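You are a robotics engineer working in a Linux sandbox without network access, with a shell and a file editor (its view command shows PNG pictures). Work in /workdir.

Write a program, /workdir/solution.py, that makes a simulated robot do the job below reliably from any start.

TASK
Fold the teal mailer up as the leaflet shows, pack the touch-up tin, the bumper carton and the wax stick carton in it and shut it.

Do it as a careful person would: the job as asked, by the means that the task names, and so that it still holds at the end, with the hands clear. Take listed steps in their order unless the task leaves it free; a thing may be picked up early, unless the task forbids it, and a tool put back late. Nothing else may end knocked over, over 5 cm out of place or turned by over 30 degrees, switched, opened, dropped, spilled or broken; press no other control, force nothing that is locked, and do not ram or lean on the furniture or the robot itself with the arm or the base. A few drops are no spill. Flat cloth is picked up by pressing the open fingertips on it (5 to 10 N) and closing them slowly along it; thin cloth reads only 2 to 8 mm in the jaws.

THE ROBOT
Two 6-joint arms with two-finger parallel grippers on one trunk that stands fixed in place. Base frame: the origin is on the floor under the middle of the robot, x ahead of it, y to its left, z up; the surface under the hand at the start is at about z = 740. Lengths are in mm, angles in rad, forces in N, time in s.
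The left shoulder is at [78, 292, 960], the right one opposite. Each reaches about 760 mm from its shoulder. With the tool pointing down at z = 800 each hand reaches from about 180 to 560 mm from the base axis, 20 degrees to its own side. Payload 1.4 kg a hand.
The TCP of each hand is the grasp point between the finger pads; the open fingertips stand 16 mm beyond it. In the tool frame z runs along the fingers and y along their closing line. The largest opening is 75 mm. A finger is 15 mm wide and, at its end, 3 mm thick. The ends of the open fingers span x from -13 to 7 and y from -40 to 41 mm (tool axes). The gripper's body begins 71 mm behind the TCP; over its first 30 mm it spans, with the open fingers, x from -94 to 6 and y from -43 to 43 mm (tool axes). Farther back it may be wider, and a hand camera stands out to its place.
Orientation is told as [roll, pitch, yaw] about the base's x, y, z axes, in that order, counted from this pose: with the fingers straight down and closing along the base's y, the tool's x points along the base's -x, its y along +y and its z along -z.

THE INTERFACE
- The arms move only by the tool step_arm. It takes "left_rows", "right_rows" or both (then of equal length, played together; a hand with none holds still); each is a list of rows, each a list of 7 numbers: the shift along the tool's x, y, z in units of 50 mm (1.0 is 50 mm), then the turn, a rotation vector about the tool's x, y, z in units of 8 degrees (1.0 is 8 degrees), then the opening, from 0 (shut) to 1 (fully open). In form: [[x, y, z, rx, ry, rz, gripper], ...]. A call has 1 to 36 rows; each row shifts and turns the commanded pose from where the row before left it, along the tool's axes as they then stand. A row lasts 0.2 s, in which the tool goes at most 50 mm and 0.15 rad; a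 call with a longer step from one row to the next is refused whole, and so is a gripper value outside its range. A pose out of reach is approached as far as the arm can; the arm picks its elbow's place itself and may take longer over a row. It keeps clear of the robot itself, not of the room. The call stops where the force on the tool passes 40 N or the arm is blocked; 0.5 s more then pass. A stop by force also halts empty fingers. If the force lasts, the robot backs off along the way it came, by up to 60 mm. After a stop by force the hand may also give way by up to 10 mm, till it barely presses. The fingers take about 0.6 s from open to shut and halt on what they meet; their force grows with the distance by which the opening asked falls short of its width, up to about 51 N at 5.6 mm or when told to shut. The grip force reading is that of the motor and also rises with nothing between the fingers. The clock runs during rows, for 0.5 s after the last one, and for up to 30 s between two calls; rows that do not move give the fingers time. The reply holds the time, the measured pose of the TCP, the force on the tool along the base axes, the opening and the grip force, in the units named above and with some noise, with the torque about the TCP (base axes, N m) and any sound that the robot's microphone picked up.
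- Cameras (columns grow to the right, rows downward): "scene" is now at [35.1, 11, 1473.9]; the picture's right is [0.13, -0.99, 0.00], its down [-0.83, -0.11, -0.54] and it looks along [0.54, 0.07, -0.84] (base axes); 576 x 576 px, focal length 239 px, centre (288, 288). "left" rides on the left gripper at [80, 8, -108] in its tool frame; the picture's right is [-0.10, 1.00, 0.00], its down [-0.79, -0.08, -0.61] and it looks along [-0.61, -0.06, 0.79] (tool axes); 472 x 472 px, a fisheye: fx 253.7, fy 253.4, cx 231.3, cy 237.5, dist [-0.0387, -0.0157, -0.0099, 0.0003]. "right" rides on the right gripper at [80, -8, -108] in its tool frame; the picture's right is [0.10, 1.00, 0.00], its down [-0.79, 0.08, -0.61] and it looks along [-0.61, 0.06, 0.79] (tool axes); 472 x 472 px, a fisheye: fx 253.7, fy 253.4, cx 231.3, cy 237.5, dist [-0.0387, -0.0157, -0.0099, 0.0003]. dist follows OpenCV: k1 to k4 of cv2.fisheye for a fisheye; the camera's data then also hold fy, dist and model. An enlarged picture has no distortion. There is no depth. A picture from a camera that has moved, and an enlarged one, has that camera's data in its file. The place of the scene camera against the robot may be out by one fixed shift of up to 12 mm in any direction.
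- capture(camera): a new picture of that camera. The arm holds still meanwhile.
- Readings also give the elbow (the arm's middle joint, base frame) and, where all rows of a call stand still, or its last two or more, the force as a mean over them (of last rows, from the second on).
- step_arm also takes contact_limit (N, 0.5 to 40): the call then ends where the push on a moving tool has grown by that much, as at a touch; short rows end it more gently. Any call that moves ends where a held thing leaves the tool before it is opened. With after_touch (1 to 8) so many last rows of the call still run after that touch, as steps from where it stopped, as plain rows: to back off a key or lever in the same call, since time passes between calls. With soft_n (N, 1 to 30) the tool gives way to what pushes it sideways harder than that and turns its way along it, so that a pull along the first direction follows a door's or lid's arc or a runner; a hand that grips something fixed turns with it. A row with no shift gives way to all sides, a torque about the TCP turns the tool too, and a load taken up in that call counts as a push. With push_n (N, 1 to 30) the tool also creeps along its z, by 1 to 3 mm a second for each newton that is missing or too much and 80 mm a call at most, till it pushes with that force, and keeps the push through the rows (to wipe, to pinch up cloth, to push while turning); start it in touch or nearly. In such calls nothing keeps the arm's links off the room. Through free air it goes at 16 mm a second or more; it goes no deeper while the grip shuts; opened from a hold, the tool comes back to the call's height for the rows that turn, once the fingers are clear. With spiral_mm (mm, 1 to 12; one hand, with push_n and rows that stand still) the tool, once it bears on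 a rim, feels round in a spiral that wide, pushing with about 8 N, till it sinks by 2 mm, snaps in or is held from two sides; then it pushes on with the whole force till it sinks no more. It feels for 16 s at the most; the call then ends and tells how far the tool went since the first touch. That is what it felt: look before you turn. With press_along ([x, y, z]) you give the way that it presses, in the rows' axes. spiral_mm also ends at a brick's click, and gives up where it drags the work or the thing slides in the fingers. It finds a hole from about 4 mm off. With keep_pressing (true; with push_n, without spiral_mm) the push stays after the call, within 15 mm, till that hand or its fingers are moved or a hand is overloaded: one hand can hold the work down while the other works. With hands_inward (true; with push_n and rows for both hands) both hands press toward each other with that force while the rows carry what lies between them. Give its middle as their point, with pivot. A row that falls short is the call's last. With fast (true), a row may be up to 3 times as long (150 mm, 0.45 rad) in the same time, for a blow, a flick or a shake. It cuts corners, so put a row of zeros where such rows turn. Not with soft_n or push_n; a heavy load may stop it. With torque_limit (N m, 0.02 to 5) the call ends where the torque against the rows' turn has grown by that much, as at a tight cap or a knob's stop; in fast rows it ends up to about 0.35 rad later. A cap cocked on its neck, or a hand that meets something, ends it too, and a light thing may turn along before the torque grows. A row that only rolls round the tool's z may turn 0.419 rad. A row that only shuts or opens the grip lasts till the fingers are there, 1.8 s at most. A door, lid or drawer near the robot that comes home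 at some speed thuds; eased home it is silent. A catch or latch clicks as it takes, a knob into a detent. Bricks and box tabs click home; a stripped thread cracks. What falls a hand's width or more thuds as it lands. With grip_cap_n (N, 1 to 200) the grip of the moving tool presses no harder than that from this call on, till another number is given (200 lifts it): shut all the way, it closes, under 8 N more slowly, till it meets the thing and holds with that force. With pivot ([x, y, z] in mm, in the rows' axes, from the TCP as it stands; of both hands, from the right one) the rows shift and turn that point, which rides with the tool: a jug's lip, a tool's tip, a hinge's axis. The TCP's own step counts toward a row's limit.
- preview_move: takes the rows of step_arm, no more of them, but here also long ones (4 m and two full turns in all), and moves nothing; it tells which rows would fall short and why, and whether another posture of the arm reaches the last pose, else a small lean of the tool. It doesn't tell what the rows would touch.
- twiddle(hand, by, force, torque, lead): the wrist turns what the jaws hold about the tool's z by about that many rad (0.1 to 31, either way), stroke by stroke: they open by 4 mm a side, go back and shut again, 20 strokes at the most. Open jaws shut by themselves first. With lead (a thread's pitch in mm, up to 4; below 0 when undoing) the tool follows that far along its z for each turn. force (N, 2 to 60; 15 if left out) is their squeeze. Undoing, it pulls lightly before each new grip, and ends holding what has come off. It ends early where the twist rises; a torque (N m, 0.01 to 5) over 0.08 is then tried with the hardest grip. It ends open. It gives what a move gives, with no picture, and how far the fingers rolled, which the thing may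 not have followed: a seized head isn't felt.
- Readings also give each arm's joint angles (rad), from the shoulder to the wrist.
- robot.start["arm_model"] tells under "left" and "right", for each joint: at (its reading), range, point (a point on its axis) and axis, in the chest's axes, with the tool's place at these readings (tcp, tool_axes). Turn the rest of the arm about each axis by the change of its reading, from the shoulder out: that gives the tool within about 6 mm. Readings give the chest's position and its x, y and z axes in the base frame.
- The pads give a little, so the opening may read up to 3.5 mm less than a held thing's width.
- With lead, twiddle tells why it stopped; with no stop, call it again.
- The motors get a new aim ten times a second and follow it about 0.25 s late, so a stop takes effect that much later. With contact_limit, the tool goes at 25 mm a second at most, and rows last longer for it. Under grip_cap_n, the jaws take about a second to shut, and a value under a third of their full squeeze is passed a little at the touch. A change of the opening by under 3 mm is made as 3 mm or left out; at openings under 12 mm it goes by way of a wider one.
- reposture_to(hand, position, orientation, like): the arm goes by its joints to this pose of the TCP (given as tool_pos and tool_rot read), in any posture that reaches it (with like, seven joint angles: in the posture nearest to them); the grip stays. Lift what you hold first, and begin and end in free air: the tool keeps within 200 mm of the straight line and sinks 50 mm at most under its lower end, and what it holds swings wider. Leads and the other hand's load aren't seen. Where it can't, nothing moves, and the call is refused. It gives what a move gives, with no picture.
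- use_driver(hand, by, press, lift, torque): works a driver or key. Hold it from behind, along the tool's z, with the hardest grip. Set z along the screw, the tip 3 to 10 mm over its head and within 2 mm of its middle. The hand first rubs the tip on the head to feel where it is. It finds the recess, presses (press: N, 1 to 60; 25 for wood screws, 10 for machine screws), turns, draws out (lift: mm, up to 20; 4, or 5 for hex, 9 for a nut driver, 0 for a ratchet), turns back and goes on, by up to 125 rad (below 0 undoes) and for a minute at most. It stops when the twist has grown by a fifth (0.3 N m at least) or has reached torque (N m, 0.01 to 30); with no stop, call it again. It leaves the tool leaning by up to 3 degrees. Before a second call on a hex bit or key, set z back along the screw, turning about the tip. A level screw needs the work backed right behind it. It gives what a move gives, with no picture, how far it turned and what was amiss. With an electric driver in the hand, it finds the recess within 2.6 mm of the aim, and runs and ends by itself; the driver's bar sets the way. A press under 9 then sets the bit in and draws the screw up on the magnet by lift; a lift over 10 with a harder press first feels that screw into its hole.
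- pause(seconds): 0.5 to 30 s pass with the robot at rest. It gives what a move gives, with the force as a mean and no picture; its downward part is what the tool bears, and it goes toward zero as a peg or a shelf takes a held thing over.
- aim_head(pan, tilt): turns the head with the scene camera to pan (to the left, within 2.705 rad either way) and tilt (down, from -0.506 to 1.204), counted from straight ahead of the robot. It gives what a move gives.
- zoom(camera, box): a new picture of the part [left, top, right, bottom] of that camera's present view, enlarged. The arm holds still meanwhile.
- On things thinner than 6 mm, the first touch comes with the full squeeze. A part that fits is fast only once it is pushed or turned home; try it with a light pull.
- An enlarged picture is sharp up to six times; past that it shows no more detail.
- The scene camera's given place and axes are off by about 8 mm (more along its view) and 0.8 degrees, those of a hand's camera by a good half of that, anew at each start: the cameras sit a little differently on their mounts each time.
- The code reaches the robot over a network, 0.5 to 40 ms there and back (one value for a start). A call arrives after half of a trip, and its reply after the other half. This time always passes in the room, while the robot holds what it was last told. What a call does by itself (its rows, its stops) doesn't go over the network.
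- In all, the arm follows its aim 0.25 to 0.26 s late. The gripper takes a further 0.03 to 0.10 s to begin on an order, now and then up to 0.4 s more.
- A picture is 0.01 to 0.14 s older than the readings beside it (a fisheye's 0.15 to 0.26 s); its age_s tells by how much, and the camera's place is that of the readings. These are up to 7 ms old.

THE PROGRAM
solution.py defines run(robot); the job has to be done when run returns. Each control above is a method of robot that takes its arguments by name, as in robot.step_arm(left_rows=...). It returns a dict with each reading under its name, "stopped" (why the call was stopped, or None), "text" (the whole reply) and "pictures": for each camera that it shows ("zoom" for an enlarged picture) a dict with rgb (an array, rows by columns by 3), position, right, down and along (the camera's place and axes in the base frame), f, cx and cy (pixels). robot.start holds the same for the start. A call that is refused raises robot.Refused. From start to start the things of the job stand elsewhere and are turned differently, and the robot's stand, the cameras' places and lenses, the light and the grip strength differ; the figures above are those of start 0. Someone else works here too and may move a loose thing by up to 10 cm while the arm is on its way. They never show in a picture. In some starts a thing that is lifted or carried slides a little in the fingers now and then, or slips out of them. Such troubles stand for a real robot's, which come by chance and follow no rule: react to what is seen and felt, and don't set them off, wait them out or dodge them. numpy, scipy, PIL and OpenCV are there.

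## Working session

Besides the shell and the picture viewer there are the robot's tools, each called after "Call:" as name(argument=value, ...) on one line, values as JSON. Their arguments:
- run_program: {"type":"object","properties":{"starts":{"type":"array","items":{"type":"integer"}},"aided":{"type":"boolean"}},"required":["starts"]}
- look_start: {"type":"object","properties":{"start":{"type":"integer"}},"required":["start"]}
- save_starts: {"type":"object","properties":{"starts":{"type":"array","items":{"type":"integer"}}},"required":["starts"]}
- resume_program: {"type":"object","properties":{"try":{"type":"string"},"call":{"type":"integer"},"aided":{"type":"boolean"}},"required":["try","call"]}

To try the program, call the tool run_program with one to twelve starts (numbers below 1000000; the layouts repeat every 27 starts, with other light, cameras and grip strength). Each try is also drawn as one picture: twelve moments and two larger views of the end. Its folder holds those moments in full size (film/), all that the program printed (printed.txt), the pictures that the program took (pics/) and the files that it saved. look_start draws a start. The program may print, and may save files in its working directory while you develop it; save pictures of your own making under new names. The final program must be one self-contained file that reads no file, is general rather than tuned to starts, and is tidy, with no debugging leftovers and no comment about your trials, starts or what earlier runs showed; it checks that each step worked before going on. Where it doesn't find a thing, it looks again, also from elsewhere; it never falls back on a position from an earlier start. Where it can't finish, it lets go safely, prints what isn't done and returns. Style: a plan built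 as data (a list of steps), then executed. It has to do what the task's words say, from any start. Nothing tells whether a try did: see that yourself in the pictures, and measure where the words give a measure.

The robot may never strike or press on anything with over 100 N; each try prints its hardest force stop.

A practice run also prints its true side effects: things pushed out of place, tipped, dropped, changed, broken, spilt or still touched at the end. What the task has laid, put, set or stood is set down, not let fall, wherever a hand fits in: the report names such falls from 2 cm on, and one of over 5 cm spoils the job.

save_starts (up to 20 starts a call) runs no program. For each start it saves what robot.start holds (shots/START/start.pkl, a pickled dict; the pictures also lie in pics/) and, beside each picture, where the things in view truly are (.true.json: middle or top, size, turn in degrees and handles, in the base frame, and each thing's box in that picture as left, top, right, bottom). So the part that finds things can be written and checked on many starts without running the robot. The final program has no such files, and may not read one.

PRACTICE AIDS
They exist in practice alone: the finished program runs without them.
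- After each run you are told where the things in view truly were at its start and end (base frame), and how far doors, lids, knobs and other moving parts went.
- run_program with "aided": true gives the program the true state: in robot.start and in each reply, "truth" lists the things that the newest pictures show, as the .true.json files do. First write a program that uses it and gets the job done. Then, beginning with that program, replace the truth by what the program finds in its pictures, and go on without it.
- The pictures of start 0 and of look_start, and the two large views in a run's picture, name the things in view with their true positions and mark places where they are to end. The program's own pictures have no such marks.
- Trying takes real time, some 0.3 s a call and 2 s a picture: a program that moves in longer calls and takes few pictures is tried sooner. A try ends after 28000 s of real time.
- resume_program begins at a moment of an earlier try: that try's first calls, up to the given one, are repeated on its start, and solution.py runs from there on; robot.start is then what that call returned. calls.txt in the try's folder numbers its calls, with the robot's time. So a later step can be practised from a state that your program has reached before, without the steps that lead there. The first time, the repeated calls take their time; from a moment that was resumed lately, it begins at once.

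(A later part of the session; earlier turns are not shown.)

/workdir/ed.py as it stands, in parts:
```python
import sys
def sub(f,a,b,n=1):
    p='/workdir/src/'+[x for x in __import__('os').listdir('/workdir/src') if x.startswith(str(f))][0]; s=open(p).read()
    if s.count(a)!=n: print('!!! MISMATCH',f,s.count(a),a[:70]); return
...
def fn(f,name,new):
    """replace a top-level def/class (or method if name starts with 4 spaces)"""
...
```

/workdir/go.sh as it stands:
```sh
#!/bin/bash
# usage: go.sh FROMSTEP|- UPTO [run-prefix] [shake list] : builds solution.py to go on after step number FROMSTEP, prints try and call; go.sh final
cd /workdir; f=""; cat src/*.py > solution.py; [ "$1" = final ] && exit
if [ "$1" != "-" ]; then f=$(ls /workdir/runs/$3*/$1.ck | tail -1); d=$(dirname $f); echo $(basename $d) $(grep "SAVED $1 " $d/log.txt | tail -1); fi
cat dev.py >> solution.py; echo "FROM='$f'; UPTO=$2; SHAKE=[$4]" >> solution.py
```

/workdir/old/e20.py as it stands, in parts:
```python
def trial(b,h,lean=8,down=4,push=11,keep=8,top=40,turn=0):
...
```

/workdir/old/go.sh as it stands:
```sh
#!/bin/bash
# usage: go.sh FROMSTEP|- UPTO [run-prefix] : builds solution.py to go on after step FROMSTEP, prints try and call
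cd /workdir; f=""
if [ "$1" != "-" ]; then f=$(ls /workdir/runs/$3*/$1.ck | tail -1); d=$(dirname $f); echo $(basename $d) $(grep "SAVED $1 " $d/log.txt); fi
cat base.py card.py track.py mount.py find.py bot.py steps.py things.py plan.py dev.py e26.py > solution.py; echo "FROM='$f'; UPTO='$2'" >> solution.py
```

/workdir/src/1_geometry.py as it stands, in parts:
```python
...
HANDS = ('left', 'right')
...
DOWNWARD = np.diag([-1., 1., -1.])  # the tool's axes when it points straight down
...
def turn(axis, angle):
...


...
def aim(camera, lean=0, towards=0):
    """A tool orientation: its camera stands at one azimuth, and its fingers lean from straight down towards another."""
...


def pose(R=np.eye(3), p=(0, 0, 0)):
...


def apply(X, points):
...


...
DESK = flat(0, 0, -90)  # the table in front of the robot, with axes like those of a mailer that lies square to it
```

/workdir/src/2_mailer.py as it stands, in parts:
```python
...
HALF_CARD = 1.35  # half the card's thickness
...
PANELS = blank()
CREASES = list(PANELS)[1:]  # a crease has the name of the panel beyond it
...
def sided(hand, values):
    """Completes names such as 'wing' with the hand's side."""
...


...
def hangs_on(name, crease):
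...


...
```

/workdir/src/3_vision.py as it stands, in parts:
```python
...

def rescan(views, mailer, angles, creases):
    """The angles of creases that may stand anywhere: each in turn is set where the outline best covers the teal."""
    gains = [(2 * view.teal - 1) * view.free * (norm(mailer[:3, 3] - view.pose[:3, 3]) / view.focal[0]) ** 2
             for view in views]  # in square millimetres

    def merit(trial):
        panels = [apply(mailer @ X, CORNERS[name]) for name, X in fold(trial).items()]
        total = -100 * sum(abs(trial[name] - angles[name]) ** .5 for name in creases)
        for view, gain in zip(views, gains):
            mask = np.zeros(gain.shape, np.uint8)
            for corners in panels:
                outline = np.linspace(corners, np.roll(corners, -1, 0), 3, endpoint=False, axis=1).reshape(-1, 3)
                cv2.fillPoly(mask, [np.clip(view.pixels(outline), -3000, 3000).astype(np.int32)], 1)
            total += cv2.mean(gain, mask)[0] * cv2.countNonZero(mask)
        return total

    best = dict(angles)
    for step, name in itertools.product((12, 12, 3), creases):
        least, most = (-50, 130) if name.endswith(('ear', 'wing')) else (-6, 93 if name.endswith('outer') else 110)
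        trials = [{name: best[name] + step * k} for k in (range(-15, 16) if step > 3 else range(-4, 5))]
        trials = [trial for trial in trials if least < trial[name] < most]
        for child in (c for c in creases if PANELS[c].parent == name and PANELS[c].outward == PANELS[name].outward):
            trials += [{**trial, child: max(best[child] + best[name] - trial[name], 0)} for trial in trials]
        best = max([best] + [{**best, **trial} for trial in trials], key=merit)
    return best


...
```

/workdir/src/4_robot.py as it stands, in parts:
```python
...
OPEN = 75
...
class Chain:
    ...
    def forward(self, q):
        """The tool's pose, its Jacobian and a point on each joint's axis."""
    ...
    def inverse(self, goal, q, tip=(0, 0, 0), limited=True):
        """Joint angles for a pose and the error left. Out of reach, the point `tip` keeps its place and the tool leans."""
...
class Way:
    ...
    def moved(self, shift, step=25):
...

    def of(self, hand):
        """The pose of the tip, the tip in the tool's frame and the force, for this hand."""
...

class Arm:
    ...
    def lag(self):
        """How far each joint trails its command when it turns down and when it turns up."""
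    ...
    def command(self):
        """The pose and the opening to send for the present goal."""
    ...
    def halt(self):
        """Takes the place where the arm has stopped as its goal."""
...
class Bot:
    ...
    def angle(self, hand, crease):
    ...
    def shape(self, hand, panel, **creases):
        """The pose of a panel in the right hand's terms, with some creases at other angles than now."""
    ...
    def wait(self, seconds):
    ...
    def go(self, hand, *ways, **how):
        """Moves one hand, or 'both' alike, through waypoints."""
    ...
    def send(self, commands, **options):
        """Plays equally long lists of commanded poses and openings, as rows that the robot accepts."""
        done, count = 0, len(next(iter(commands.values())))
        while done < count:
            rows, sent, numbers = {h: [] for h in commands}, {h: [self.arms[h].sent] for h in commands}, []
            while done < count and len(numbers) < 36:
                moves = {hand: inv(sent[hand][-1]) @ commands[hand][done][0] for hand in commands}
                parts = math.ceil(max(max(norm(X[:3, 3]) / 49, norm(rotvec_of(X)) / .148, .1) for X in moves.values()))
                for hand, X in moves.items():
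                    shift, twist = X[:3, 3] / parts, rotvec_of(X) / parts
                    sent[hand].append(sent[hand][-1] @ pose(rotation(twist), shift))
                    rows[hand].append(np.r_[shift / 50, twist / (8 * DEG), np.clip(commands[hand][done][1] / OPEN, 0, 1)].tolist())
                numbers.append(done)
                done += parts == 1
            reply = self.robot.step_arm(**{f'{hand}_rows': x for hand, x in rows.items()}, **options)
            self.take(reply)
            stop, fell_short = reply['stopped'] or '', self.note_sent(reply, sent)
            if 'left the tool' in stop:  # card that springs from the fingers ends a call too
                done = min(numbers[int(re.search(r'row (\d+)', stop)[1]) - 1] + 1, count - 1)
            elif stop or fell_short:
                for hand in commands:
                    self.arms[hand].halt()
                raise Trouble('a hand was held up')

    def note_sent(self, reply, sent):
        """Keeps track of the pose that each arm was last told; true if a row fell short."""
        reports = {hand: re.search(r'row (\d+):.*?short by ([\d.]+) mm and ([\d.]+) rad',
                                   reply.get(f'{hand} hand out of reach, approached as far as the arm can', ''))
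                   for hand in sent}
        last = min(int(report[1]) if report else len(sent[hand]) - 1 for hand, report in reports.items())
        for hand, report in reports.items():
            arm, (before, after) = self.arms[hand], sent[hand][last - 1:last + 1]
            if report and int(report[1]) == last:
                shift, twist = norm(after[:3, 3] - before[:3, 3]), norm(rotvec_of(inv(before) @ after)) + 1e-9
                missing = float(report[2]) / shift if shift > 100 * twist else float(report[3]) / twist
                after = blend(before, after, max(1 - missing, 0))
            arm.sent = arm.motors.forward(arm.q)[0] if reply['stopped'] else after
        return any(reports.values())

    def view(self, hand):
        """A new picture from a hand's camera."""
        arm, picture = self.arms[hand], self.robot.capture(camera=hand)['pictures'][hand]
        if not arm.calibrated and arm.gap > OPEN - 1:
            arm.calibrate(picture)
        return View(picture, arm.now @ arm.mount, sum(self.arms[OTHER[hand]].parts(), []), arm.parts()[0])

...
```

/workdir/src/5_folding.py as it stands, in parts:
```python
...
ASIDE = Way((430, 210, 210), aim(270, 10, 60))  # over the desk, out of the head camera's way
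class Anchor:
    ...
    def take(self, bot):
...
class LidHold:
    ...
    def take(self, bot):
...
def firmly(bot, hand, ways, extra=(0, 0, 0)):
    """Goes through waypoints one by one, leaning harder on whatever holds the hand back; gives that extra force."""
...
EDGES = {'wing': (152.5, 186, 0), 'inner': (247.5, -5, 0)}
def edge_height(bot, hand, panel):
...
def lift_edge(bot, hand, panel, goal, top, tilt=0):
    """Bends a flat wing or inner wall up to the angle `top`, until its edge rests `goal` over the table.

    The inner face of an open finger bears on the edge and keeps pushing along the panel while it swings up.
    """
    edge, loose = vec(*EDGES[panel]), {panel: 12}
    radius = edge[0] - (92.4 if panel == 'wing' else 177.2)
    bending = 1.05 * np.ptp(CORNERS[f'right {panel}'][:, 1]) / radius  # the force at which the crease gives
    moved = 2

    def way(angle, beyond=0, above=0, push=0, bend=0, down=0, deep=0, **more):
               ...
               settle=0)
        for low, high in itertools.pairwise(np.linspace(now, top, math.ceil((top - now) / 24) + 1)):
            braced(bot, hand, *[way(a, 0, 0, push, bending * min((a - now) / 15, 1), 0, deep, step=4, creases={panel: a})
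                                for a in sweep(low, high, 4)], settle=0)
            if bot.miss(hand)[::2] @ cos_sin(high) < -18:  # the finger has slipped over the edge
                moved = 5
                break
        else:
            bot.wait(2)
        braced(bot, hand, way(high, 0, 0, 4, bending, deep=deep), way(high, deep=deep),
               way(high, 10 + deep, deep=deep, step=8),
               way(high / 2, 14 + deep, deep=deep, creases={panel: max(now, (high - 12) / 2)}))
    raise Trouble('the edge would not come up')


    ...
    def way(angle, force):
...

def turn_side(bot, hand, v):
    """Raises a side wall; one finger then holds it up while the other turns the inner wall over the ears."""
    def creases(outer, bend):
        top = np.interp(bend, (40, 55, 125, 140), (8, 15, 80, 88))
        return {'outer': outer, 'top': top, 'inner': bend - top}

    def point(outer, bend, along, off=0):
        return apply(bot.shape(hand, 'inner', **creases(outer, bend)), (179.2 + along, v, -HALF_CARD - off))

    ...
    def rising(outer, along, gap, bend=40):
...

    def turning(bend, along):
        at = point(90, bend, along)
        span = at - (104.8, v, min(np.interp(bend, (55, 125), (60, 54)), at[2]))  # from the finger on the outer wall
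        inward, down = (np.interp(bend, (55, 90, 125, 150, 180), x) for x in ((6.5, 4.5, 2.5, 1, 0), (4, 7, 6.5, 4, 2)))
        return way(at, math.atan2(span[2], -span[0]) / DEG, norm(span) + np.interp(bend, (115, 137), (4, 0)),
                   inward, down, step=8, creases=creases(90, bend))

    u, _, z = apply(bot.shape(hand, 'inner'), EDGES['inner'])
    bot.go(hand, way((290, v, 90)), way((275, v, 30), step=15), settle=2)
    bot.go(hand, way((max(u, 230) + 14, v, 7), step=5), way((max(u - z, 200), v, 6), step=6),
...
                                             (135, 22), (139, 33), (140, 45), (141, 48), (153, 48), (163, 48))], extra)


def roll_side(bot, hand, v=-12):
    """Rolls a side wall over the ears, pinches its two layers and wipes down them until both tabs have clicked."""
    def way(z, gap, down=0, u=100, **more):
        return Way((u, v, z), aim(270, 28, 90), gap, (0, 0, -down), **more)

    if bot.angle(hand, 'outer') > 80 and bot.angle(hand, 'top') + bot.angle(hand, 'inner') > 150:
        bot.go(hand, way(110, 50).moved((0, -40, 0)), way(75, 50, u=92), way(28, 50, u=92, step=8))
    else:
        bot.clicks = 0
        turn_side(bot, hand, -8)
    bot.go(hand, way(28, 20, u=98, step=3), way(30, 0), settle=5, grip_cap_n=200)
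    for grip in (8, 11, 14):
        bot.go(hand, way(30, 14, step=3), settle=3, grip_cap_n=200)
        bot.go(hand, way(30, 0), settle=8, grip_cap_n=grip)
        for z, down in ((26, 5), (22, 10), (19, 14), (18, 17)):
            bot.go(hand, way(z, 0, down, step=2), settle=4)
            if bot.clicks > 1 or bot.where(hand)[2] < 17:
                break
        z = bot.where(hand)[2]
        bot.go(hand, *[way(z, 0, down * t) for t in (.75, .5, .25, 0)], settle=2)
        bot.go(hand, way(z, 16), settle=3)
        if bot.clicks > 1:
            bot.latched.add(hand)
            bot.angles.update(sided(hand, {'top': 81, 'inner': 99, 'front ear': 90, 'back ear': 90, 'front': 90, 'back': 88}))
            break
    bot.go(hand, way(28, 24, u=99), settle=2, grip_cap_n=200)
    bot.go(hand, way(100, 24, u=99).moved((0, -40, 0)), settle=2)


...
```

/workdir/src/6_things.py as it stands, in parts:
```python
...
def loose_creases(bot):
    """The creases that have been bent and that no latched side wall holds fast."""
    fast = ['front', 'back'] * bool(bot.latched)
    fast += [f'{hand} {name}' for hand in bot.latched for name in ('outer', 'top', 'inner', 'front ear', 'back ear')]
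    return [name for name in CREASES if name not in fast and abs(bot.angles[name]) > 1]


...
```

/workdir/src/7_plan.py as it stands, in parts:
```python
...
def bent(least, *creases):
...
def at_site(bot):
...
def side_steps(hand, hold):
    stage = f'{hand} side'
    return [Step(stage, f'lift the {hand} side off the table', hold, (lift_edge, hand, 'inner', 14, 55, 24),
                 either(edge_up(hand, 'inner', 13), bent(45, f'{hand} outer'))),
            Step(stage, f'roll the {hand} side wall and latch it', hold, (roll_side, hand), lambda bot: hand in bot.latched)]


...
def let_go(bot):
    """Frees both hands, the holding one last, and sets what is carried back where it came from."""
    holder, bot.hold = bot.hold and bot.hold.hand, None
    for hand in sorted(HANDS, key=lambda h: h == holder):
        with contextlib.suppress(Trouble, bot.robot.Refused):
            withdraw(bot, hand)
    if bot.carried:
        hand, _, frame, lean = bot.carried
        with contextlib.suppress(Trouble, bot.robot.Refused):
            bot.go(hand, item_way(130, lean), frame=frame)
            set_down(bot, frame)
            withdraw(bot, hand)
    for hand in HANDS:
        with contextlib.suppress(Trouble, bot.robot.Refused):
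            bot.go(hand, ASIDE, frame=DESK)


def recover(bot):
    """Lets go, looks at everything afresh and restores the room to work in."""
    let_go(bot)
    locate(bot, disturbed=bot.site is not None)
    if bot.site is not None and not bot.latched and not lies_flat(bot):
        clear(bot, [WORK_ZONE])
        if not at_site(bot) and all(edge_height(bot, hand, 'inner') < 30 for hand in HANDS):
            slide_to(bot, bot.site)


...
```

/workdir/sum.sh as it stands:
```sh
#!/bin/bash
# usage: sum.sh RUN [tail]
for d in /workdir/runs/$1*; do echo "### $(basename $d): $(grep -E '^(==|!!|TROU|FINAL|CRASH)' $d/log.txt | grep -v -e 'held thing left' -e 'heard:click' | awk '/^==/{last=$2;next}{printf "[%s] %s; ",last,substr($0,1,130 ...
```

```bash
cd /workdir && python3 - <<'E'
from ed import *
sub(5,"""    u, _, z = apply(bot.shape(hand, 'inner'), EDGES['inner'])
    bot.go(hand, way((290, v, 90)), way((275, v, 30), step=15), settle=2)
    bot.go(hand, way((max(u, 230) + 14, v, 7), step=5), way((max(u - z, 200), v, 6), step=6),
           way(point(0, 50, 30, 1), step=5), way(point(0, 50, 11, 1), step=5))
    extra = firmly(bot, hand, [rising(*x) for x in ((8, 11, 0), (20, 10, 0), (35, 10, 0), (50, 10, 0), (63, 10, 6),
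                                                    (74, 10, 16), (83, 10, 26, 48))])
    firmly(bot, hand, [turning(*x) for x in ((55, 11), (70, 11), (81, 12), (92, 13), (103, 14), (114, 15), (125, 17),
                                             (135, 22), (139, 33), (140, 45), (141, 48), (153, 48), (163, 48))], extra)
""","""    def embracing(outer):
        at = apply(bot.shape(hand, 'outer', outer=outer), (157, v, -HALF_CARD))
        return way(at + turn('y', 57) @ (-OPEN, 0, 0), 57, OPEN, 2, step=8, creases={'outer': outer})

    outer, bend = bot.angle(hand, 'outer'), bot.angle(hand, 'top') + bot.angle(hand, 'inner')
    rises = [rising(*x) for x in ((8, 11, 0), (20, 10, 0), (35, 10, 0), (50, 10, 0), (63, 10, 6), (74, 10, 16),
                                  (83, 10, 26, 48)) if x[0] > min(outer, 60) - 10]
    turns = [turning(*x) for x in ((55, 11), (70, 11), (81, 12), (92, 13), (103, 14), (114, 15), (125, 17), (135, 22),
                                   (139, 33), (140, 45), (141, 48), (153, 48), (163, 48)) if x[0] > min(bend, 125) - 10]
    if outer < 15:  # under the raised edge
        u, _, z = apply(bot.shape(hand, 'inner'), EDGES['inner'])
        bot.go(hand, way((290, v, 90)), way((275, v, 30), step=15), settle=2)
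        bot.go(hand, way((max(u, 230) + 14, v, 7), step=5), way((max(u - z, 200), v, 6), step=6),
               way(point(0, 50, 30, 1), step=5), way(point(0, 50, 11, 1), step=5))
    else:  # up to a wall that has sprung half open
        if bend > 80:
            rises = [embracing(angle) for angle in np.linspace(outer - 8, 88, 5)]
        bot.go(hand, rises[0].moved((70, 0, 70)), rises[0].moved((45, 0, 0)), rises[0].moved((0, 0, 0), 6))
    firmly(bot, hand, turns, firmly(bot, hand, rises))
""")
sub(5,"way(28, 20, u=98, step=3), way(30, 0), settle=5, grip_cap_n=200)","way(28, 20, u=98, step=3), way(30, 0), settle=8, grip_cap_n=28)")
sub(5,"def roll_side(bot, hand, v=-12):","def roll_side(bot, hand, v=-8):")
sub(5,"aim(270, 28, 90), gap, (0, 0, -down)","aim(270, 30, 90), gap, (0, 0, -down)")
sub(5,"turn_side(bot, hand, -8)","turn_side(bot, hand, v)")
sub(5,"""        else:
            bot.wait(2)
""","""        else:
            bot.wait(2)
            top += 4
""")
sub(5,"until its edge rests `goal` over the table.","and further, until its edge rests `goal` over the table.")
sub(7,"(lift_edge, hand, 'inner', 14, 55, 24)","(lift_edge, hand, 'inner', 15, 49, 24)")
sub(7,"bent(45, f'{hand} outer')","bent(15, f'{hand} outer')")
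sub(7,"if not at_site(bot) and all(edge_height(bot, hand, 'inner') < 30 for hand in HANDS):","if not at_site(bot) and all(bot.angle(hand, 'outer') + bot.angle(hand, 'inner') < 25 for hand in HANDS):")
sub(7,"""            bot.go(hand, ASIDE, frame=DESK)
""","""            bot.go(hand, ASIDE, frame=DESK)
        with contextlib.suppress(bot.robot.Refused):
            bot.reposture(hand, ASIDE, DESK)
""")
sub(4,"""    def view(self, hand):""","""    def reposture(self, hand, way, frame):
        \"\"\"Sends an arm to a waypoint by its joints; whatever stopped it before, its command is then known again.\"\"\"
        arm = self.arms[hand]
        X, arm.tip, arm.load = way.of(hand)
        arm.goal = arm.chain.inverse(frame @ X @ pose(p=-arm.tip), arm.home, arm.tip)[0]
        arm.lead = np.mean(arm.lag(), 0)
        sent, like = arm.command()[0], np.zeros(7)
        like[arm.motors.joints] = arm.goal
        orientation = Rotation.from_matrix(sent[:3, :3] @ DOWNWARD).as_euler('xyz')
        self.take(self.robot.reposture_to(hand=hand, position=sent[:3, 3].tolist(), orientation=orientation.tolist(),
                                          like=like.tolist()))
        arm.sent = sent

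    def view(self, hand):""")
sub(3,"""    best = dict(angles)
    for step, name in itertools.product((12, 12, 3), creases):
        least, most = (-50, 130) if name.endswith(('ear', 'wing')) else (-6, 93 if name.endswith('outer') else 110)
        trials = [{name: best[name] + step * k} for k in (range(-15, 16) if step > 3 else range(-4, 5))]
        trials = [trial for trial in trials if least < trial[name] < most]
        for child in (c for c in creases if PANELS[c].parent == name and PANELS[c].outward == PANELS[name].outward):
            trials += [{**trial, child: max(best[child] + best[name] - trial[name], 0)} for trial in trials]
        best = max([best] + [{**best, **trial} for trial in trials], key=merit)
    return best
""","""    best = dict(angles)
    for name in 2 * creases:
        best = max([best] + [{**best, **trial} for trial in postures(name)], key=merit)
    for name in creases:
        best = max(({**best, name: best[name] + change} for change in (0, -3, 3, -6, 6)), key=merit)
    return best
""")
sub(3,"def rescan(views,",'''def postures(crease):
    """Angles to try for a crease, together with those of the creases that run on from it."""
    hand, _, kind = crease.rpartition(' ')
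    if kind == 'outer':
        return [sided(hand, {'outer': outer, 'top': .45 * bend, 'inner': .55 * bend})
                for outer in range(0, 91, 10) for bend in range(0, 181, 12)]
    if kind == 'lid':
        return [{'lid': lid, 'tuck': tuck} for lid in range(0, 91, 10) for tuck in range(0, 91, 15)]
    angles = {'ear': range(-45, 110, 9), 'wing': range(-18, 110, 9), 'front': range(0, 100, 9), 'back': range(0, 100, 9)}
    return [{crease: angle} for angle in angles.get(kind, ())]


def rescan(views,''')
sub(6,"""    return [name for name in CREASES if name not in fast and abs(bot.angles[name]) > 1]""","""    return [name for name in CREASES
            if name not in fast and any(abs(bot.angles[other]) > 1 for other in CREASES if hangs_on(other, name))]""")
sub(6,"The creases that have been bent and that no latched side wall holds fast.","The creases of the parts that have been worked on, unless a latched side wall holds them fast.")
sub(4,"""            elif stop or fell_short:
                for hand in commands:
                    self.arms[hand].halt()
""","""            elif stop or fell_short:
                for hand, arm in self.arms.items():
                    if hand in commands or f'({hand} hand)' in stop:
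                        arm.halt()
""")
sub(4,"""            arm.sent = arm.motors.forward(arm.q)[0] if reply['stopped'] else after
""","""            arm.sent = after
        for hand, arm in self.arms.items():
            if reply['stopped'] and (hand in sent or f'({hand} hand)' in reply['stopped']):
                arm.sent = arm.motors.forward(arm.q)[0]
""")
E
./go.sh - 99
```

```text
(no output)
```

Call:
run_program(starts=[28,29,30,31,32,35], aided=true)

```text
start 28: the program ran to its end; ended at 1280 s after 704 calls; force stops 1, the hardest at 40 N; side effects: none; picture: runs/101_start28/film.png
truly, at the start (base frame, mm): teal mailer middle [461.0, 11.0, 741.0], turned -57.0 degrees; touch-up tin middle [534.0, 298.0, 751.0], turned -71.0 degrees; teal mailer inside top [464.0, 14.0, 743.0], turned -57.0 degrees; bumper carton middle [467.0, -381.0, 750.0], turned 167.0 degrees; wax stick carton middle [714.0, -113.0, 749.0], turned 85.0 degrees; teal mailer left front ear middle [318.0, 67.0, 741.0], turned to -0.0 degrees (shut 90.0, open 0.0); teal mailer left wall top middle [365.0, 159.0, 741.0], turned to 0.0 degrees (shut 90.0, open 0.0); teal mailer left outer wall middle [386.0, 127.0, 741.0], turned to -0.0 degrees (shut 90.0, open 0.0); teal mailer left inner wall middle [345.0, 190.0, 741.0], turned to 0.0 degrees (shut 90.0, open 0.0); teal mailer front wall middle [385.0, -38.0, 741.0], turned to 0.0 degrees (shut 90.0, open 0.0); teal mailer left back ear middle [468.0, 165.0, 741.0], turned to 0.0 degrees (shut 90.0, open 0.0); teal mailer right front ear middle [454.0, -142.0, 741.0], turned to -0.0 degrees (shut 90.0, open 0.0); teal mailer back wall middle [537.0, 61.0, 741.0], turned to -0.0 degrees (shut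 90.0, open 0.0); teal mailer left lid wing middle [548.0, 208.0, 741.0], turned to 0.0 degrees (shut 90.0, open 0.0); teal mailer right outer wall middle [536.0, -104.0, 741.0], turned to -0.0 degrees (shut 90.0, open 0.0); teal mailer right wall top middle [557.0, -136.0, 741.0], turned to 0.0 degrees (shut 90.0, open 0.0)
truly, at the end (base frame, mm): teal mailer middle [403.0, -37.0, 741.0], turned -106.0 degrees; touch-up tin middle [565.0, 318.0, 751.0], turned -69.0 degrees; teal mailer inside top [407.0, -38.0, 743.0], turned -106.0 degrees; bumper carton middle [482.0, -415.0, 750.0], turned 165.0 degrees; wax stick carton middle [371.0, -456.0, 749.0], turned -26.0 degrees; teal mailer right inner wall middle [347.0, -240.0, 754.0], turned to 21.0 degrees (shut 90.0, open 0.0); teal mailer right wall top middle [356.0, -206.0, 742.0], turned to 0.3 degrees (shut 90.0, open 0.0); teal mailer right lid wing middle [433.0, -167.0, 865.0], turned to -3.3 degrees (shut 90.0, open 0.0); teal mailer right outer wall middle [366.0, -170.0, 742.0], turned to 0.0 degrees (shut 90.0, open 0.0); teal mailer right front ear middle [346.0, -126.0, 775.0], turned to 87.3 degrees (shut 90.0, open 0.0); teal mailer right back ear middle [407.0, -146.0, 775.0], turned to 79.9 degrees (shut 90.0, open 0.0)
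truly, parts that move: teal mailer left front ear turns from 90 (shut) to 0 (open) degrees: -0 at the start, -77.7 to 157.6 on the way, 89.5 at the end; teal mailer left wall top turns from 90 (shut) to 0 (open) degrees: 0 at the start, -0.7 to 98.6 on the way, 81 at the end; teal mailer left outer wall turns from 90 (shut) to 0 (open) degrees: -0 at the start, -3.7 to 90.6 on the way, 89.7 at the end; teal mailer left inner wall turns from 90 (shut) to 0 (open) degrees: 0 at the start, 0 to 109.9 on the way, 98.3 at the end; teal mailer front wall turns from 90 (shut) to 0 (open) degrees: 0 at the start, -0.1 to 162.5 on the way, 89.7 at the end; teal mailer left back ear turns from 90 (shut) to 0 (open) degrees: 0 at the start, -78 to 150.6 on the way, 89.5 at the end; teal mailer right front ear turns from 90 (shut) to 0 (open) degrees: -0 at the start, -77.7 to 159.2 on the way, 87.3 at the end; teal mailer back wall turns from 90 (shut) to 0 (open) degrees: -0 at the start, -0 to 162.3 on the way, 88 at the end
Trouble in the step "roll the left side wall and latch it": a hand was held up.
Trouble in the step "stand the front wall upright": the mailer is not as expected.
Trouble in the step "stand the front wall upright": the mailer is not as expected.
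Trouble in the step "roll the left side wall and latch it": it does not look right.
Trouble in the step "stand the back wall upright": it does not look right.
Trouble in the step "roll the right side wall and latch it": a hand was held up.
Trouble in the step "roll the right side wall and latch it": a hand was held up.
Trouble in the step "roll the right side wall and latch it": a hand was held up.
Trouble in the step "roll the right side wall and latch it": a hand was held up.

start 29: the program ran to its end; ended at 1016 s after 560 calls; force stops 0; side effects: none; picture: runs/101_start29/film.png
truly, at the start (base frame, mm): teal mailer middle [318.0, 161.0, 741.0], turned -90.0 degrees; touch-up tin middle [542.0, 418.0, 751.0], turned 157.0 degrees; teal mailer inside top [322.0, 161.0, 743.0], turned -90.0 degrees; bumper carton middle [520.0, -54.0, 750.0], turned -152.0 degrees; wax stick carton middle [496.0, -177.0, 749.0], turned 99.0 degrees; teal mailer left outer wall middle [317.0, 299.0, 741.0], turned to -0.0 degrees (shut 90.0, open 0.0); teal mailer left front ear middle [228.0, 286.0, 741.0], turned to -0.0 degrees (shut 90.0, open 0.0); teal mailer left wall top middle [317.0, 337.0, 741.0], turned to 0.0 degrees (shut 90.0, open 0.0); teal mailer left inner wall middle [317.0, 374.0, 741.0], turned to 0.0 degrees (shut 90.0, open 0.0); teal mailer left back ear middle [407.0, 287.0, 741.0], turned to 0.0 degrees (shut 90.0, open 0.0); teal mailer front wall middle [227.0, 160.0, 741.0], turned to 0.0 degrees (shut 90.0, open 0.0); teal mailer back wall middle [409.0, 162.0, 741.0], turned to -0.0 degrees (shut 90.0, open 0.0); teal mailer left lid wing middle [498.0, 280.0, 741.0], turned to 0.0 degrees (shut 90.0, open 0.0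); teal mailer lid middle [498.0, 162.0, 741.0], turned to -0.0 degrees (shut 90.0, open 0.0); teal mailer right front ear middle [229.0, 35.0, 741.0], turned to -0.0 degrees (shut 90.0, open 0.0); teal mailer right outer wall middle [319.0, 23.0, 741.0], turned to -0.0 degrees (shut 90.0, open 0.0)
truly, at the end (base frame, mm): teal mailer middle [413.0, -4.0, 741.0], turned -86.0 degrees; touch-up tin middle [416.0, 49.0, 754.0], turned 147.0 degrees; teal mailer inside top [417.0, -4.0, 743.0], turned -86.0 degrees; bumper carton middle [419.0, -12.0, 753.0], turned -176.0 degrees; wax stick carton middle [420.0, -68.0, 752.0], turned 4.0 degrees; teal mailer right wall top middle [419.0, -104.0, 811.0], turned to 80.8 degrees (shut 90.0, open 0.0); teal mailer left wall top middle [407.0, 96.0, 811.0], turned to 80.6 degrees (shut 90.0, open 0.0); teal mailer right outer wall middle [420.0, -108.0, 776.0], turned to 89.7 degrees (shut 90.0, open 0.0); teal mailer right inner wall middle [419.0, -101.0, 778.0], turned to 98.5 degrees (shut 90.0, open 0.0); teal mailer left outer wall middle [406.0, 99.0, 776.0], turned to 89.7 degrees (shut 90.0, open 0.0); teal mailer right lid wing middle [420.0, -92.0, 783.0], turned to 98.2 degrees (shut 90.0, open 0.0); teal mailer left inner wall middle [407.0, 92.0, 778.0], turned to 98.8 degrees (shut 90.0, open 0.0); teal mailer left lid wing middle [409.0, 84.0, 783.0], turned to 98.7 degrees (shut 90.0, open 0.0)
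truly, parts that move: teal mailer left outer wall turns from 90 (shut) to 0 (open) degrees: -0 at the start, -3.5 to 90.4 on the way, 89.7 at the end; teal mailer left front ear turns from 90 (shut) to 0 (open) degrees: -0 at the start, -76.9 to 156.9 on the way, 89.5 at the end; teal mailer left wall top turns from 90 (shut) to 0 (open) degrees: 0 at the start, -1 to 99 on the way, 80.6 at the end; teal mailer left inner wall turns from 90 (shut) to 0 (open) degrees: 0 at the start, 0 to 109.6 on the way, 98.8 at the end; teal mailer left back ear turns from 90 (shut) to 0 (open) degrees: 0 at the start, -76.7 to 155.7 on the way, 89.5 at the end; teal mailer front wall turns from 90 (shut) to 0 (open) degrees: 0 at the start, 0 to 162.3 on the way, 89.4 at the end; teal mailer back wall turns from 90 (shut) to 0 (open) degrees: -0 at the start, -0 to 161.9 on the way, 90.9 at the end; teal mailer left lid wing turns from 90 (shut) to 0 (open) degrees: 0 at the start, -0.1 to 172 on the way, 98.7 at the end

start 30: the program ran to its end; ended at 870 s after 505 calls; force stops 0; side effects: none; picture: runs/101_start30/film.png
truly, at the start (base frame, mm): teal mailer middle [355.0, 83.0, 741.0], turned -73.0 degrees; touch-up tin middle [559.0, 389.0, 751.0], turned 30.0 degrees; teal mailer inside top [359.0, 84.0, 743.0], turned -73.0 degrees; bumper carton middle [418.0, -270.0, 750.0], turned -79.0 degrees; wax stick carton middle [569.0, -295.0, 749.0], turned -69.0 degrees; teal mailer front wall middle [269.0, 56.0, 741.0], turned to 0.0 degrees (shut 90.0, open 0.0); teal mailer left outer wall middle [314.0, 215.0, 741.0], turned to -0.0 degrees (shut 90.0, open 0.0); teal mailer left front ear middle [232.0, 175.0, 741.0], turned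 to -0.0 degrees (shut 90.0, open 0.0); teal mailer left wall top middle [302.0, 251.0, 741.0], turned to 0.0 degrees (shut 90.0, open 0.0); teal mailer back wall middle [442.0, 110.0, 741.0], turned to -0.0 degrees (shut 90.0, open 0.0); teal mailer left back ear middle [403.0, 229.0, 741.0], turned to 0.0 degrees (shut 90.0, open 0.0); teal mailer left inner wall middle [291.0, 286.0, 741.0], turned to 0.0 degrees (shut 90.0, open 0.0); teal mailer right front ear middle [307.0, -63.0, 741.0], turned to -0.0 degrees (shut 90.0, open 0.0); teal mailer right outer wall middle [397.0, -49.0, 741.0], turned to -0.0 degrees (shut 90.0, open 0.0); teal mailer right inner wall middle [419.0, -120.0, 741.0], turned to 0.0 degrees (shut 90.0, open 0.0); teal mailer right wall top middle [408.0, -85.0, 741.0], turned to 0.0 degrees (shut 90.0, open 0.0)
truly, at the end (base frame, mm): teal mailer middle [412.0, 0.0, 741.0], turned -93.0 degrees; touch-up tin middle [416.0, 50.0, 754.0], turned 16.0 degrees; teal mailer inside top [416.0, 0.0, 743.0], turned -93.0 degrees; bumper carton middle [517.0, -396.0, 750.0], turned -12.0 degrees; wax stick carton middle [599.0, -295.0, 749.0], turned 1.0 degrees; teal mailer right lid wing middle [466.0, -121.0, 865.0], turned to -3.3 degrees (shut 90.0, open 0.0); teal mailer right wall top middle [406.0, -100.0, 811.0], turned to 80.4 degrees (shut 90.0, open 0.0); teal mailer right front ear middle [375.0, -98.0, 774.0], turned to 89.5 degrees (shut 90.0, open 0.0); teal mailer left wall top middle [418.0, 100.0, 811.0], turned to 80.7 degrees (shut 90.0, open 0.0); teal mailer left front ear middle [388.0, 102.0, 774.0], turned to 89.5 degrees (shut 90.0, open 0.0); teal mailer right outer wall middle [406.0, -103.0, 776.0], turned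 to 89.7 degrees (shut 90.0, open 0.0); teal mailer left lid wing middle [478.0, 114.0, 865.0], turned to 1.2 degrees (shut 90.0, open 0.0); teal mailer right inner wall middle [406.0, -96.0, 778.0], turned to 98.9 degrees (shut 90.0, open 0.0); teal mailer left outer wall middle [419.0, 103.0, 776.0], turned to 89.7 degrees (shut 90.0, open 0.0); teal mailer left inner wall middle [418.0, 96.0, 778.0], turned to 98.6 degrees (shut 90.0, open 0.0)
truly, parts that move: teal mailer front wall turns from 90 (shut) to 0 (open) degrees: 0 at the start, 0 to 162.3 on the way, 90.7 at the end; teal mailer left outer wall turns from 90 (shut) to 0 (open) degrees: -0 at the start, -3 to 90.4 on the way, 89.7 at the end; teal mailer left front ear turns from 90 (shut) to 0 (open) degrees: -0 at the start, -77.2 to 158.8 on the way, 89.5 at the end; teal mailer left wall top turns from 90 (shut) to 0 (open) degrees: 0 at the start, -1.1 to 99.1 on the way, 80.7 at the end; teal mailer back wall turns from 90 (shut) to 0 (open) degrees: -0 at the start, -0 to 161.7 on the way, 89.4 at the end; teal mailer left back ear turns from 90 (shut) to 0 (open) degrees: 0 at the start, -75.9 to 148.7 on the way, 89.5 at the end; teal mailer left inner wall turns from 90 (shut) to 0 (open) degrees: 0 at the start, 0 to 107.1 on the way, 98.6 at the end; teal mailer right front ear turns from 90 (shut) to 0 (open) degrees: -0 at the start, -77.2 to 156.8 on the way, 89.5 at the end
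Trouble in the step "pack the wax stick carton": the wax stick carton is gone from its place.
Trouble in the step "pack the wax stick carton": the wax stick carton is gone from its place.
Trouble in the step "pack the wax stick carton": the wax stick carton is gone from its place.
Trouble in the step "pack the wax stick carton": the wax stick carton is gone from its place.

start 31: the program ran to its end; ended at 971 s after 538 calls; force stops 0; side effects: none; picture: runs/101_start31/film.png
truly, at the start (base frame, mm): teal mailer middle [356.0, 84.0, 741.0], turned -74.0 degrees; touch-up tin middle [608.0, 343.0, 751.0], turned 3.0 degrees; teal mailer inside top [360.0, 85.0, 743.0], turned -74.0 degrees; bumper carton middle [431.0, -290.0, 750.0], turned -28.0 degrees; wax stick carton middle [545.0, -87.0, 749.0], turned -155.0 degrees; teal mailer right front ear middle [304.0, -60.0, 741.0], turned to -0.0 degrees (shut 90.0, open 0.0); teal mailer right wall top middle [404.0, -85.0, 741.0], turned to 0.0 degrees (shut 90.0, open 0.0); teal mailer right inner wall middle [414.0, -121.0, 741.0], turned to 0.0 degrees (shut 90.0, open 0.0); teal mailer right outer wall middle [394.0, -48.0, 741.0], turned to -0.0 degrees (shut 90.0, open 0.0); teal mailer left front ear middle [236.0, 181.0, 741.0], turned to -0.0 degrees (shut 90.0, open 0.0); teal mailer front wall middle [269.0, 60.0, 741.0], turned to 0.0 degrees (shut 90.0, open 0.0); teal mailer left outer wall middle [319.0, 217.0, 741.0], turned to -0.0 degrees (shut 90.0, open 0.0); teal mailer left wall top middle [309.0, 254.0, 741.0], turned to 0.0 degrees (shut 90.0, open 0.0); teal mailer right back ear middle [476.0, -12.0, 741.0], turned to 0.0 degrees (shut 90.0, open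 0.0); teal mailer left back ear middle [409.0, 229.0, 741.0], turned to 0.0 degrees (shut 90.0, open 0.0); teal mailer back wall middle [444.0, 109.0, 741.0], turned to -0.0 degrees (shut 90.0, open 0.0)
truly, at the end (base frame, mm): teal mailer middle [385.0, -3.0, 741.0], turned -92.0 degrees; touch-up tin middle [389.0, 51.0, 754.0], turned -4.0 degrees; teal mailer inside top [389.0, -3.0, 743.0], turned -92.0 degrees; bumper carton middle [391.0, -13.0, 753.0], turned -1.0 degrees; wax stick carton middle [384.0, -68.0, 752.0], turned -180.0 degrees; teal mailer right wall top middle [381.0, -103.0, 811.0], turned to 81.0 degrees (shut 90.0, open 0.0); teal mailer right front ear middle [350.0, -102.0, 775.0], turned to 89.5 degrees (shut 90.0, open 0.0); teal mailer left wall top middle [390.0, 97.0, 811.0], turned to 80.9 degrees (shut 90.0, open 0.0); teal mailer left front ear middle [358.0, 98.0, 775.0], turned to 89.5 degrees (shut 90.0, open 0.0); teal mailer right outer wall middle [381.0, -107.0, 776.0], turned to 89.7 degrees (shut 90.0, open 0.0); teal mailer right inner wall middle [381.0, -100.0, 778.0], turned to 98.3 degrees (shut 90.0, open 0.0); teal mailer left outer wall middle [390.0, 100.0, 776.0], turned to 89.7 degrees (shut 90.0, open 0.0); teal mailer right lid wing middle [383.0, -92.0, 783.0], turned to 96.6 degrees (shut 90.0, open 0.0); teal mailer left inner wall middle [389.0, 93.0, 778.0], turned to 98.4 degrees (shut 90.0, open 0.0); teal mailer left lid wing middle [391.0, 88.0, 783.0], turned to 91.7 degrees (shut 90.0, open 0.0)
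truly, parts that move: teal mailer right front ear turns from 90 (shut) to 0 (open) degrees: -0 at the start, -77.9 to 160 on the way, 89.5 at the end; teal mailer right wall top turns from 90 (shut) to 0 (open) degrees: 0 at the start, -0.7 to 99.2 on the way, 81 at the end; teal mailer right inner wall turns from 90 (shut) to 0 (open) degrees: 0 at the start, -0.1 to 110.3 on the way, 98.3 at the end; teal mailer right outer wall turns from 90 (shut) to 0 (open) degrees: -0 at the start, -0.4 to 90.7 on the way, 89.7 at the end; teal mailer left front ear turns from 90 (shut) to 0 (open) degrees: -0 at the start, -77.9 to 158.5 on the way, 89.5 at the end; teal mailer front wall turns from 90 (shut) to 0 (open) degrees: 0 at the start, 0 to 162.5 on the way, 89.4 at the end; teal mailer left outer wall turns from 90 (shut) to 0 (open) degrees: -0 at the start, -2.7 to 90.4 on the way, 89.7 at the end; teal mailer left wall top turns from 90 (shut) to 0 (open) degrees: 0 at the start, -0.8 to 98.8 on the way, 80.9 at the end

start 32: the program ran to its end; ended at 794 s after 439 calls; force stops 4, the hardest at 42 N; side effects: none; picture: runs/101_start32/film.png
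truly, at the start (base frame, mm): teal mailer middle [317.0, 143.0, 741.0], turned -59.0 degrees; touch-up tin middle [342.0, 491.0, 751.0], turned 169.0 degrees; teal mailer inside top [320.0, 145.0, 743.0], turned -59.0 degrees; bumper carton middle [548.0, 14.0, 750.0], turned 15.0 degrees; wax stick carton middle [410.0, -204.0, 749.0], turned -118.0 degrees; teal mailer right front ear middle [304.0, -11.0, 741.0], turned to -0.0 degrees (shut 90.0, open 0.0); teal mailer left back ear middle [330.0, 296.0, 741.0], turned to 0.0 degrees (shut 90.0, open 0.0); teal mailer left outer wall middle [246.0, 261.0, 741.0], turned to -0.0 degrees (shut 90.0, open 0.0); teal mailer left wall top middle [227.0, 294.0, 741.0], turned to 0.0 degrees (shut 90.0, open 0.0); teal mailer back wall middle [395.0, 189.0, 741.0], turned to -0.0 degrees (shut 90.0, open 0.0); teal mailer front wall middle [239.0, 96.0, 741.0], turned to 0.0 degrees (shut 90.0, open 0.0); teal mailer right outer wall middle [387.0, 24.0, 741.0], turned to -0.0 degrees (shut 90.0, open 0.0); teal mailer left inner wall middle [208.0, 326.0, 741.0], turned to 0.0 degrees (shut 90.0, open 0.0); teal mailer right wall top middle [406.0, -8.0, 741.0], turned to 0.0 degrees (shut 90.0, open 0.0); teal mailer left lid wing middle [412.0, 336.0, 741.0], turned to 0.0 degrees (shut 90.0, open 0.0); teal mailer left front ear middle [176.0, 204.0, 741.0], turned to -0.0 degrees (shut 90.0, open 0.0)
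truly, at the end (base frame, mm): teal mailer middle [395.0, -3.0, 741.0], turned -92.0 degrees; touch-up tin middle [342.0, 491.0, 751.0], turned 169.0 degrees; teal mailer inside top [399.0, -3.0, 743.0], turned -92.0 degrees; bumper carton middle [548.0, -320.0, 750.0], turned -2.0 degrees; wax stick carton middle [486.0, -419.0, 749.0], turned 165.0 degrees; teal mailer right inner wall middle [387.0, -216.0, 742.0], turned to 0.0 degrees (shut 90.0, open 0.0); teal mailer left inner wall middle [400.0, 135.0, 835.0], turned to 16.0 degrees (shut 90.0, open 0.0); teal mailer left wall top middle [400.0, 144.0, 799.0], turned to 38.6 degrees (shut 90.0, open 0.0); teal mailer right wall top middle [388.0, -178.0, 742.0], turned to -0.1 degrees (shut 90.0, open 0.0); teal mailer right lid wing middle [440.0, -119.0, 866.0], turned to 28.3 degrees (shut 90.0, open 0.0); teal mailer left outer wall middle [399.0, 122.0, 768.0], turned to 50.8 degrees (shut 90.0, open 0.0); teal mailer left front ear middle [368.0, 97.0, 774.0], turned to 92.8 degrees (shut 90.0, open 0.0); teal mailer right outer wall middle [390.0, -141.0, 742.0], turned to 0.1 degrees (shut 90.0, open 0.0); teal mailer right front ear middle [361.0, -100.0, 774.0], turned to 93.7 degrees (shut 90.0, open 0.0); teal mailer left lid wing middle [460.0, 113.0, 865.0], turned to 0.9 degrees (shut 90.0, open 0.0); teal mailer left back ear middle [431.0, 98.0, 775.0], turned to 86.2 degrees (shut 90.0, open 0.0)
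truly, parts that move: teal mailer right front ear turns from 90 (shut) to 0 (open) degrees: -0 at the start, -78 to 163.7 on the way, 93.7 at the end; teal mailer left back ear turns from 90 (shut) to 0 (open) degrees: 0 at the start, -77.1 to 150.8 on the way, 86.2 at the end; teal mailer left outer wall turns from 90 (shut) to 0 (open) degrees: -0 at the start, -3 to 90.9 on the way, 50.8 at the end; teal mailer left wall top turns from 90 (shut) to 0 (open) degrees: 0 at the start, -1.2 to 69.3 on the way, 38.6 at the end; teal mailer back wall turns from 90 (shut) to 0 (open) degrees: -0 at the start, -0 to 162 on the way, 88.1 at the end; teal mailer front wall turns from 90 (shut) to 0 (open) degrees: 0 at the start, 0 to 162.6 on the way, 92.4 at the end; teal mailer right outer wall turns from 90 (shut) to 0 (open) degrees: -0 at the start, -0.1 to 2.5 on the way, 0.1 at the end; teal mailer left inner wall turns from 90 (shut) to 0 (open) degrees: 0 at the start, 0 to 34.2 on the way, 16 at the end
Trouble in the step "roll the left side wall and latch it": a hand was held up.
Trouble in the step "roll the left side wall and latch it": a hand was held up.
Trouble in the step "roll the left side wall and latch it": a hand was held up.
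Trouble in the step "roll the left side wall and latch it": a hand was held up.

start 35: the program ran to its end; ended at 1294 s after 739 calls; force stops 0; side effects: none; picture: runs/101_start35/film.png
truly, at the start (base frame, mm): teal mailer middle [523.0, 59.0, 741.0], turned 59.0 degrees; touch-up tin middle [547.0, 517.0, 751.0], turned -33.0 degrees; teal mailer inside top [519.0, 61.0, 743.0], turned 59.0 degrees; bumper carton middle [380.0, -231.0, 750.0], turned -100.0 degrees; wax stick carton middle [605.0, -267.0, 749.0], turned 40.0 degrees; teal mailer lid middle [368.0, 153.0, 741.0], turned to -0.0 degrees (shut 90.0, open 0.0); teal mailer tuck flap middle [295.0, 197.0, 741.0], turned to -0.0 degrees (shut 90.0, open 0.0); teal mailer left lid wing middle [308.0, 52.0, 741.0], turned to 0.0 degrees (shut 90.0, open 0.0); teal mailer back wall middle [445.0, 106.0, 741.0], turned to -0.0 degrees (shut 90.0, open 0.0); teal mailer left inner wall middle [413.0, -123.0, 741.0], turned to 0.0 degrees (shut 90.0, open 0.0); teal mailer left back ear middle [381.0, -1.0, 741.0], turned to 0.0 degrees (shut 90.0, open 0.0); teal mailer left wall top middle [432.0, -91.0, 741.0], turned to 0.0 degrees (shut 90.0, open 0.0); teal mailer right lid wing middle [429.0, 253.0, 741.0], turned to 0.0 degrees (shut 90.0, open 0.0); teal mailer left outer wall middle [451.0, -59.0, 741.0], turned to -0.0 degrees (shut 90.0, open 0.0); teal mailer right back ear middle [511.0, 213.0, 741.0], turned to 0.0 degrees (shut 90.0, open 0.0); teal mailer left front ear middle [535.0, -94.0, 741.0], turned to -0.0 degrees (shut 90.0, open 0.0)
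truly, at the end (base frame, mm): teal mailer middle [498.0, 2.0, 741.0], turned -93.0 degrees; touch-up tin middle [496.0, 55.0, 754.0], turned -62.0 degrees; teal mailer inside top [502.0, 1.0, 743.0], turned -93.0 degrees; bumper carton middle [502.0, -13.0, 753.0], turned 178.0 degrees; wax stick carton middle [495.0, -64.0, 752.0], turned -3.0 degrees; teal mailer right wall top middle [493.0, -98.0, 811.0], turned to 80.8 degrees (shut 90.0, open 0.0)
truly, parts that move: teal mailer lid turns from 90 (shut) to 0 (open) degrees: -0 at the start, -5.8 to 88.2 on the way, 55.3 at the end; teal mailer tuck flap turns from 90 (shut) to 0 (open) degrees: -0 at the start, -1.9 to 77.4 on the way, 21.8 at the end; teal mailer left lid wing turns from 90 (shut) to 0 (open) degrees: 0 at the start, -0.1 to 172 on the way, 97.7 at the end; teal mailer back wall turns from 90 (shut) to 0 (open) degrees: -0 at the start, -0 to 161.9 on the way, 90.7 at the end; teal mailer left inner wall turns from 90 (shut) to 0 (open) degrees: 0 at the start, 0 to 110.4 on the way, 98.7 at the end; teal mailer left back ear turns from 90 (shut) to 0 (open) degrees: 0 at the start, -76.9 to 162.3 on the way, 89.5 at the end; teal mailer left wall top turns from 90 (shut) to 0 (open) degrees: 0 at the start, -0.4 to 97.9 on the way, 80.7 at the end; teal mailer right lid wing turns from 90 (shut) to 0 (open) degrees: 0 at the start, -25.5 to 162.6 on the way, 93 at the end
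Trouble in the step "shut the lid": the mailer is not as expected.
Trouble in the step "shut the lid": the tuck flap is not between the fingers.
Trouble in the step "shut the lid": a hand was held up.
Trouble in the step "shut the lid": it does not look right.
```

```bash
cd /workdir && ./sum.sh 101
```

```text
### 101_start28: [16] !! 359 stopped in row 2 (left hand): FORCE (the readings are from after the stop); [16] TROUBLE 16 a hand was held up; [12] !! 377  the right forearm leant on something, up to 9 N:; [12] !! 379  the right forearm leant on something, up to 10 N:; [12] !! 380  the right forearm leant on something, up to 10 N:; [15] TROUBLE 15 the mailer is not as expected; [15] TROUBLE 15 the mailer is not as expected; [16] TROUBLE 16 it does not look right; [14] TROUBLE 14 it does not look right; [17] !! 611  the left forearm leant on something, up to 7 N:; [17] !! 613  the left forearm leant on something, up to 8 N:; [19] !! 635  right hand out of reach, approached as far as the arm can:row 10 (row 10: the arm would meet the robot's body; short by 5.; [19] TROUBLE 19 a hand was held up; [19] !! 656  right hand out of reach, approached as far as the arm can:row 16 (row 16: the arm would meet the robot's body; short by 7.; [19] TROUBLE 19 a hand was held up; [19] !! 677  right hand out of reach, approached as far as the arm can:row 16 (row 16: the arm would meet the robot's body; short by 7.; [19] TROUBLE 19 a hand was held up; [19] !! 698  right hand out of reach, approached as far as the arm can:row 16 (row 16: the arm would meet the robot's body; short by 7.; [19] TROUBLE 19 a hand was held up; [19] FINAL UNDONE roll the right side wall and latch it lid~-0 lt=81 lw=-1 lid=-2 rt=0 rw=-3 tuck=-1; last: 19
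### 101_start29: [27] FINAL ok lid~90 lt=81 lw=99 lid=92 rt=81 rw=98 tuck=88; last: 27
### 101_start30: [22] TROUBLE 22 the wax stick carton is gone from its place; [22] TROUBLE 22 the wax stick carton is gone from its place; [22] TROUBLE 22 the wax stick carton is gone from its place; [22] TROUBLE 22 the wax stick carton is gone from its place; [22] FINAL UNDONE pack the wax stick carton lid~-2 lt=81 lw=1 lid=-1 rt=80 rw=-3 tuck=-1; last: 22
### 101_start31: [27] FINAL ok lid~90 lt=81 lw=92 lid=92 rt=81 rw=97 tuck=88; last: 27
### 101_start32: [16] !! 324 stopped in row 2 (left hand): the force on the tool passed its limit at 41 N (the readings are from after the stop); [16] TROUBLE 16 a hand was held up; [16] !! 361 stopped in row 1 (left hand): the force on the tool passed its limit at 42 N (the readings are from after the stop); [16] TROUBLE 16 a hand was held up; [16] !! 397 stopped in row 2 (left hand): FORCE (the readings are from after the stop); [16] TROUBLE 16 a hand was held up; [16] !! 433 stopped in row 2 (left hand): FORCE (the readings are from after the stop); [16] TROUBLE 16 a hand was held up; [16] FINAL UNDONE roll the left side wall and latch it lid~0 lt=39 lw=1 lid=-1 rt=-0 rw=28 tuck=-0; last: 16
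### 101_start35: [27] TROUBLE 27 the mailer is not as expected; [27] TROUBLE 27 the tuck flap is not between the fingers; [27] !! 675  left hand out of reach, approached as far as the arm can:row 21 (row 21: joint 4 at its end (1 is at the shoulder); short ; [27] TROUBLE 27 a hand was held up; [27] !! 677  left hand out of reach, approached as far as the arm can:row 8 (row 8: the arm would meet the robot's body; short by 11.0 ; [27] TROUBLE 27 it does not look right; [27] FINAL UNDONE shut the lid lid~62 lt=81 lw=98 lid=55 rt=81 rw=93 tuck=22; last: 27
```

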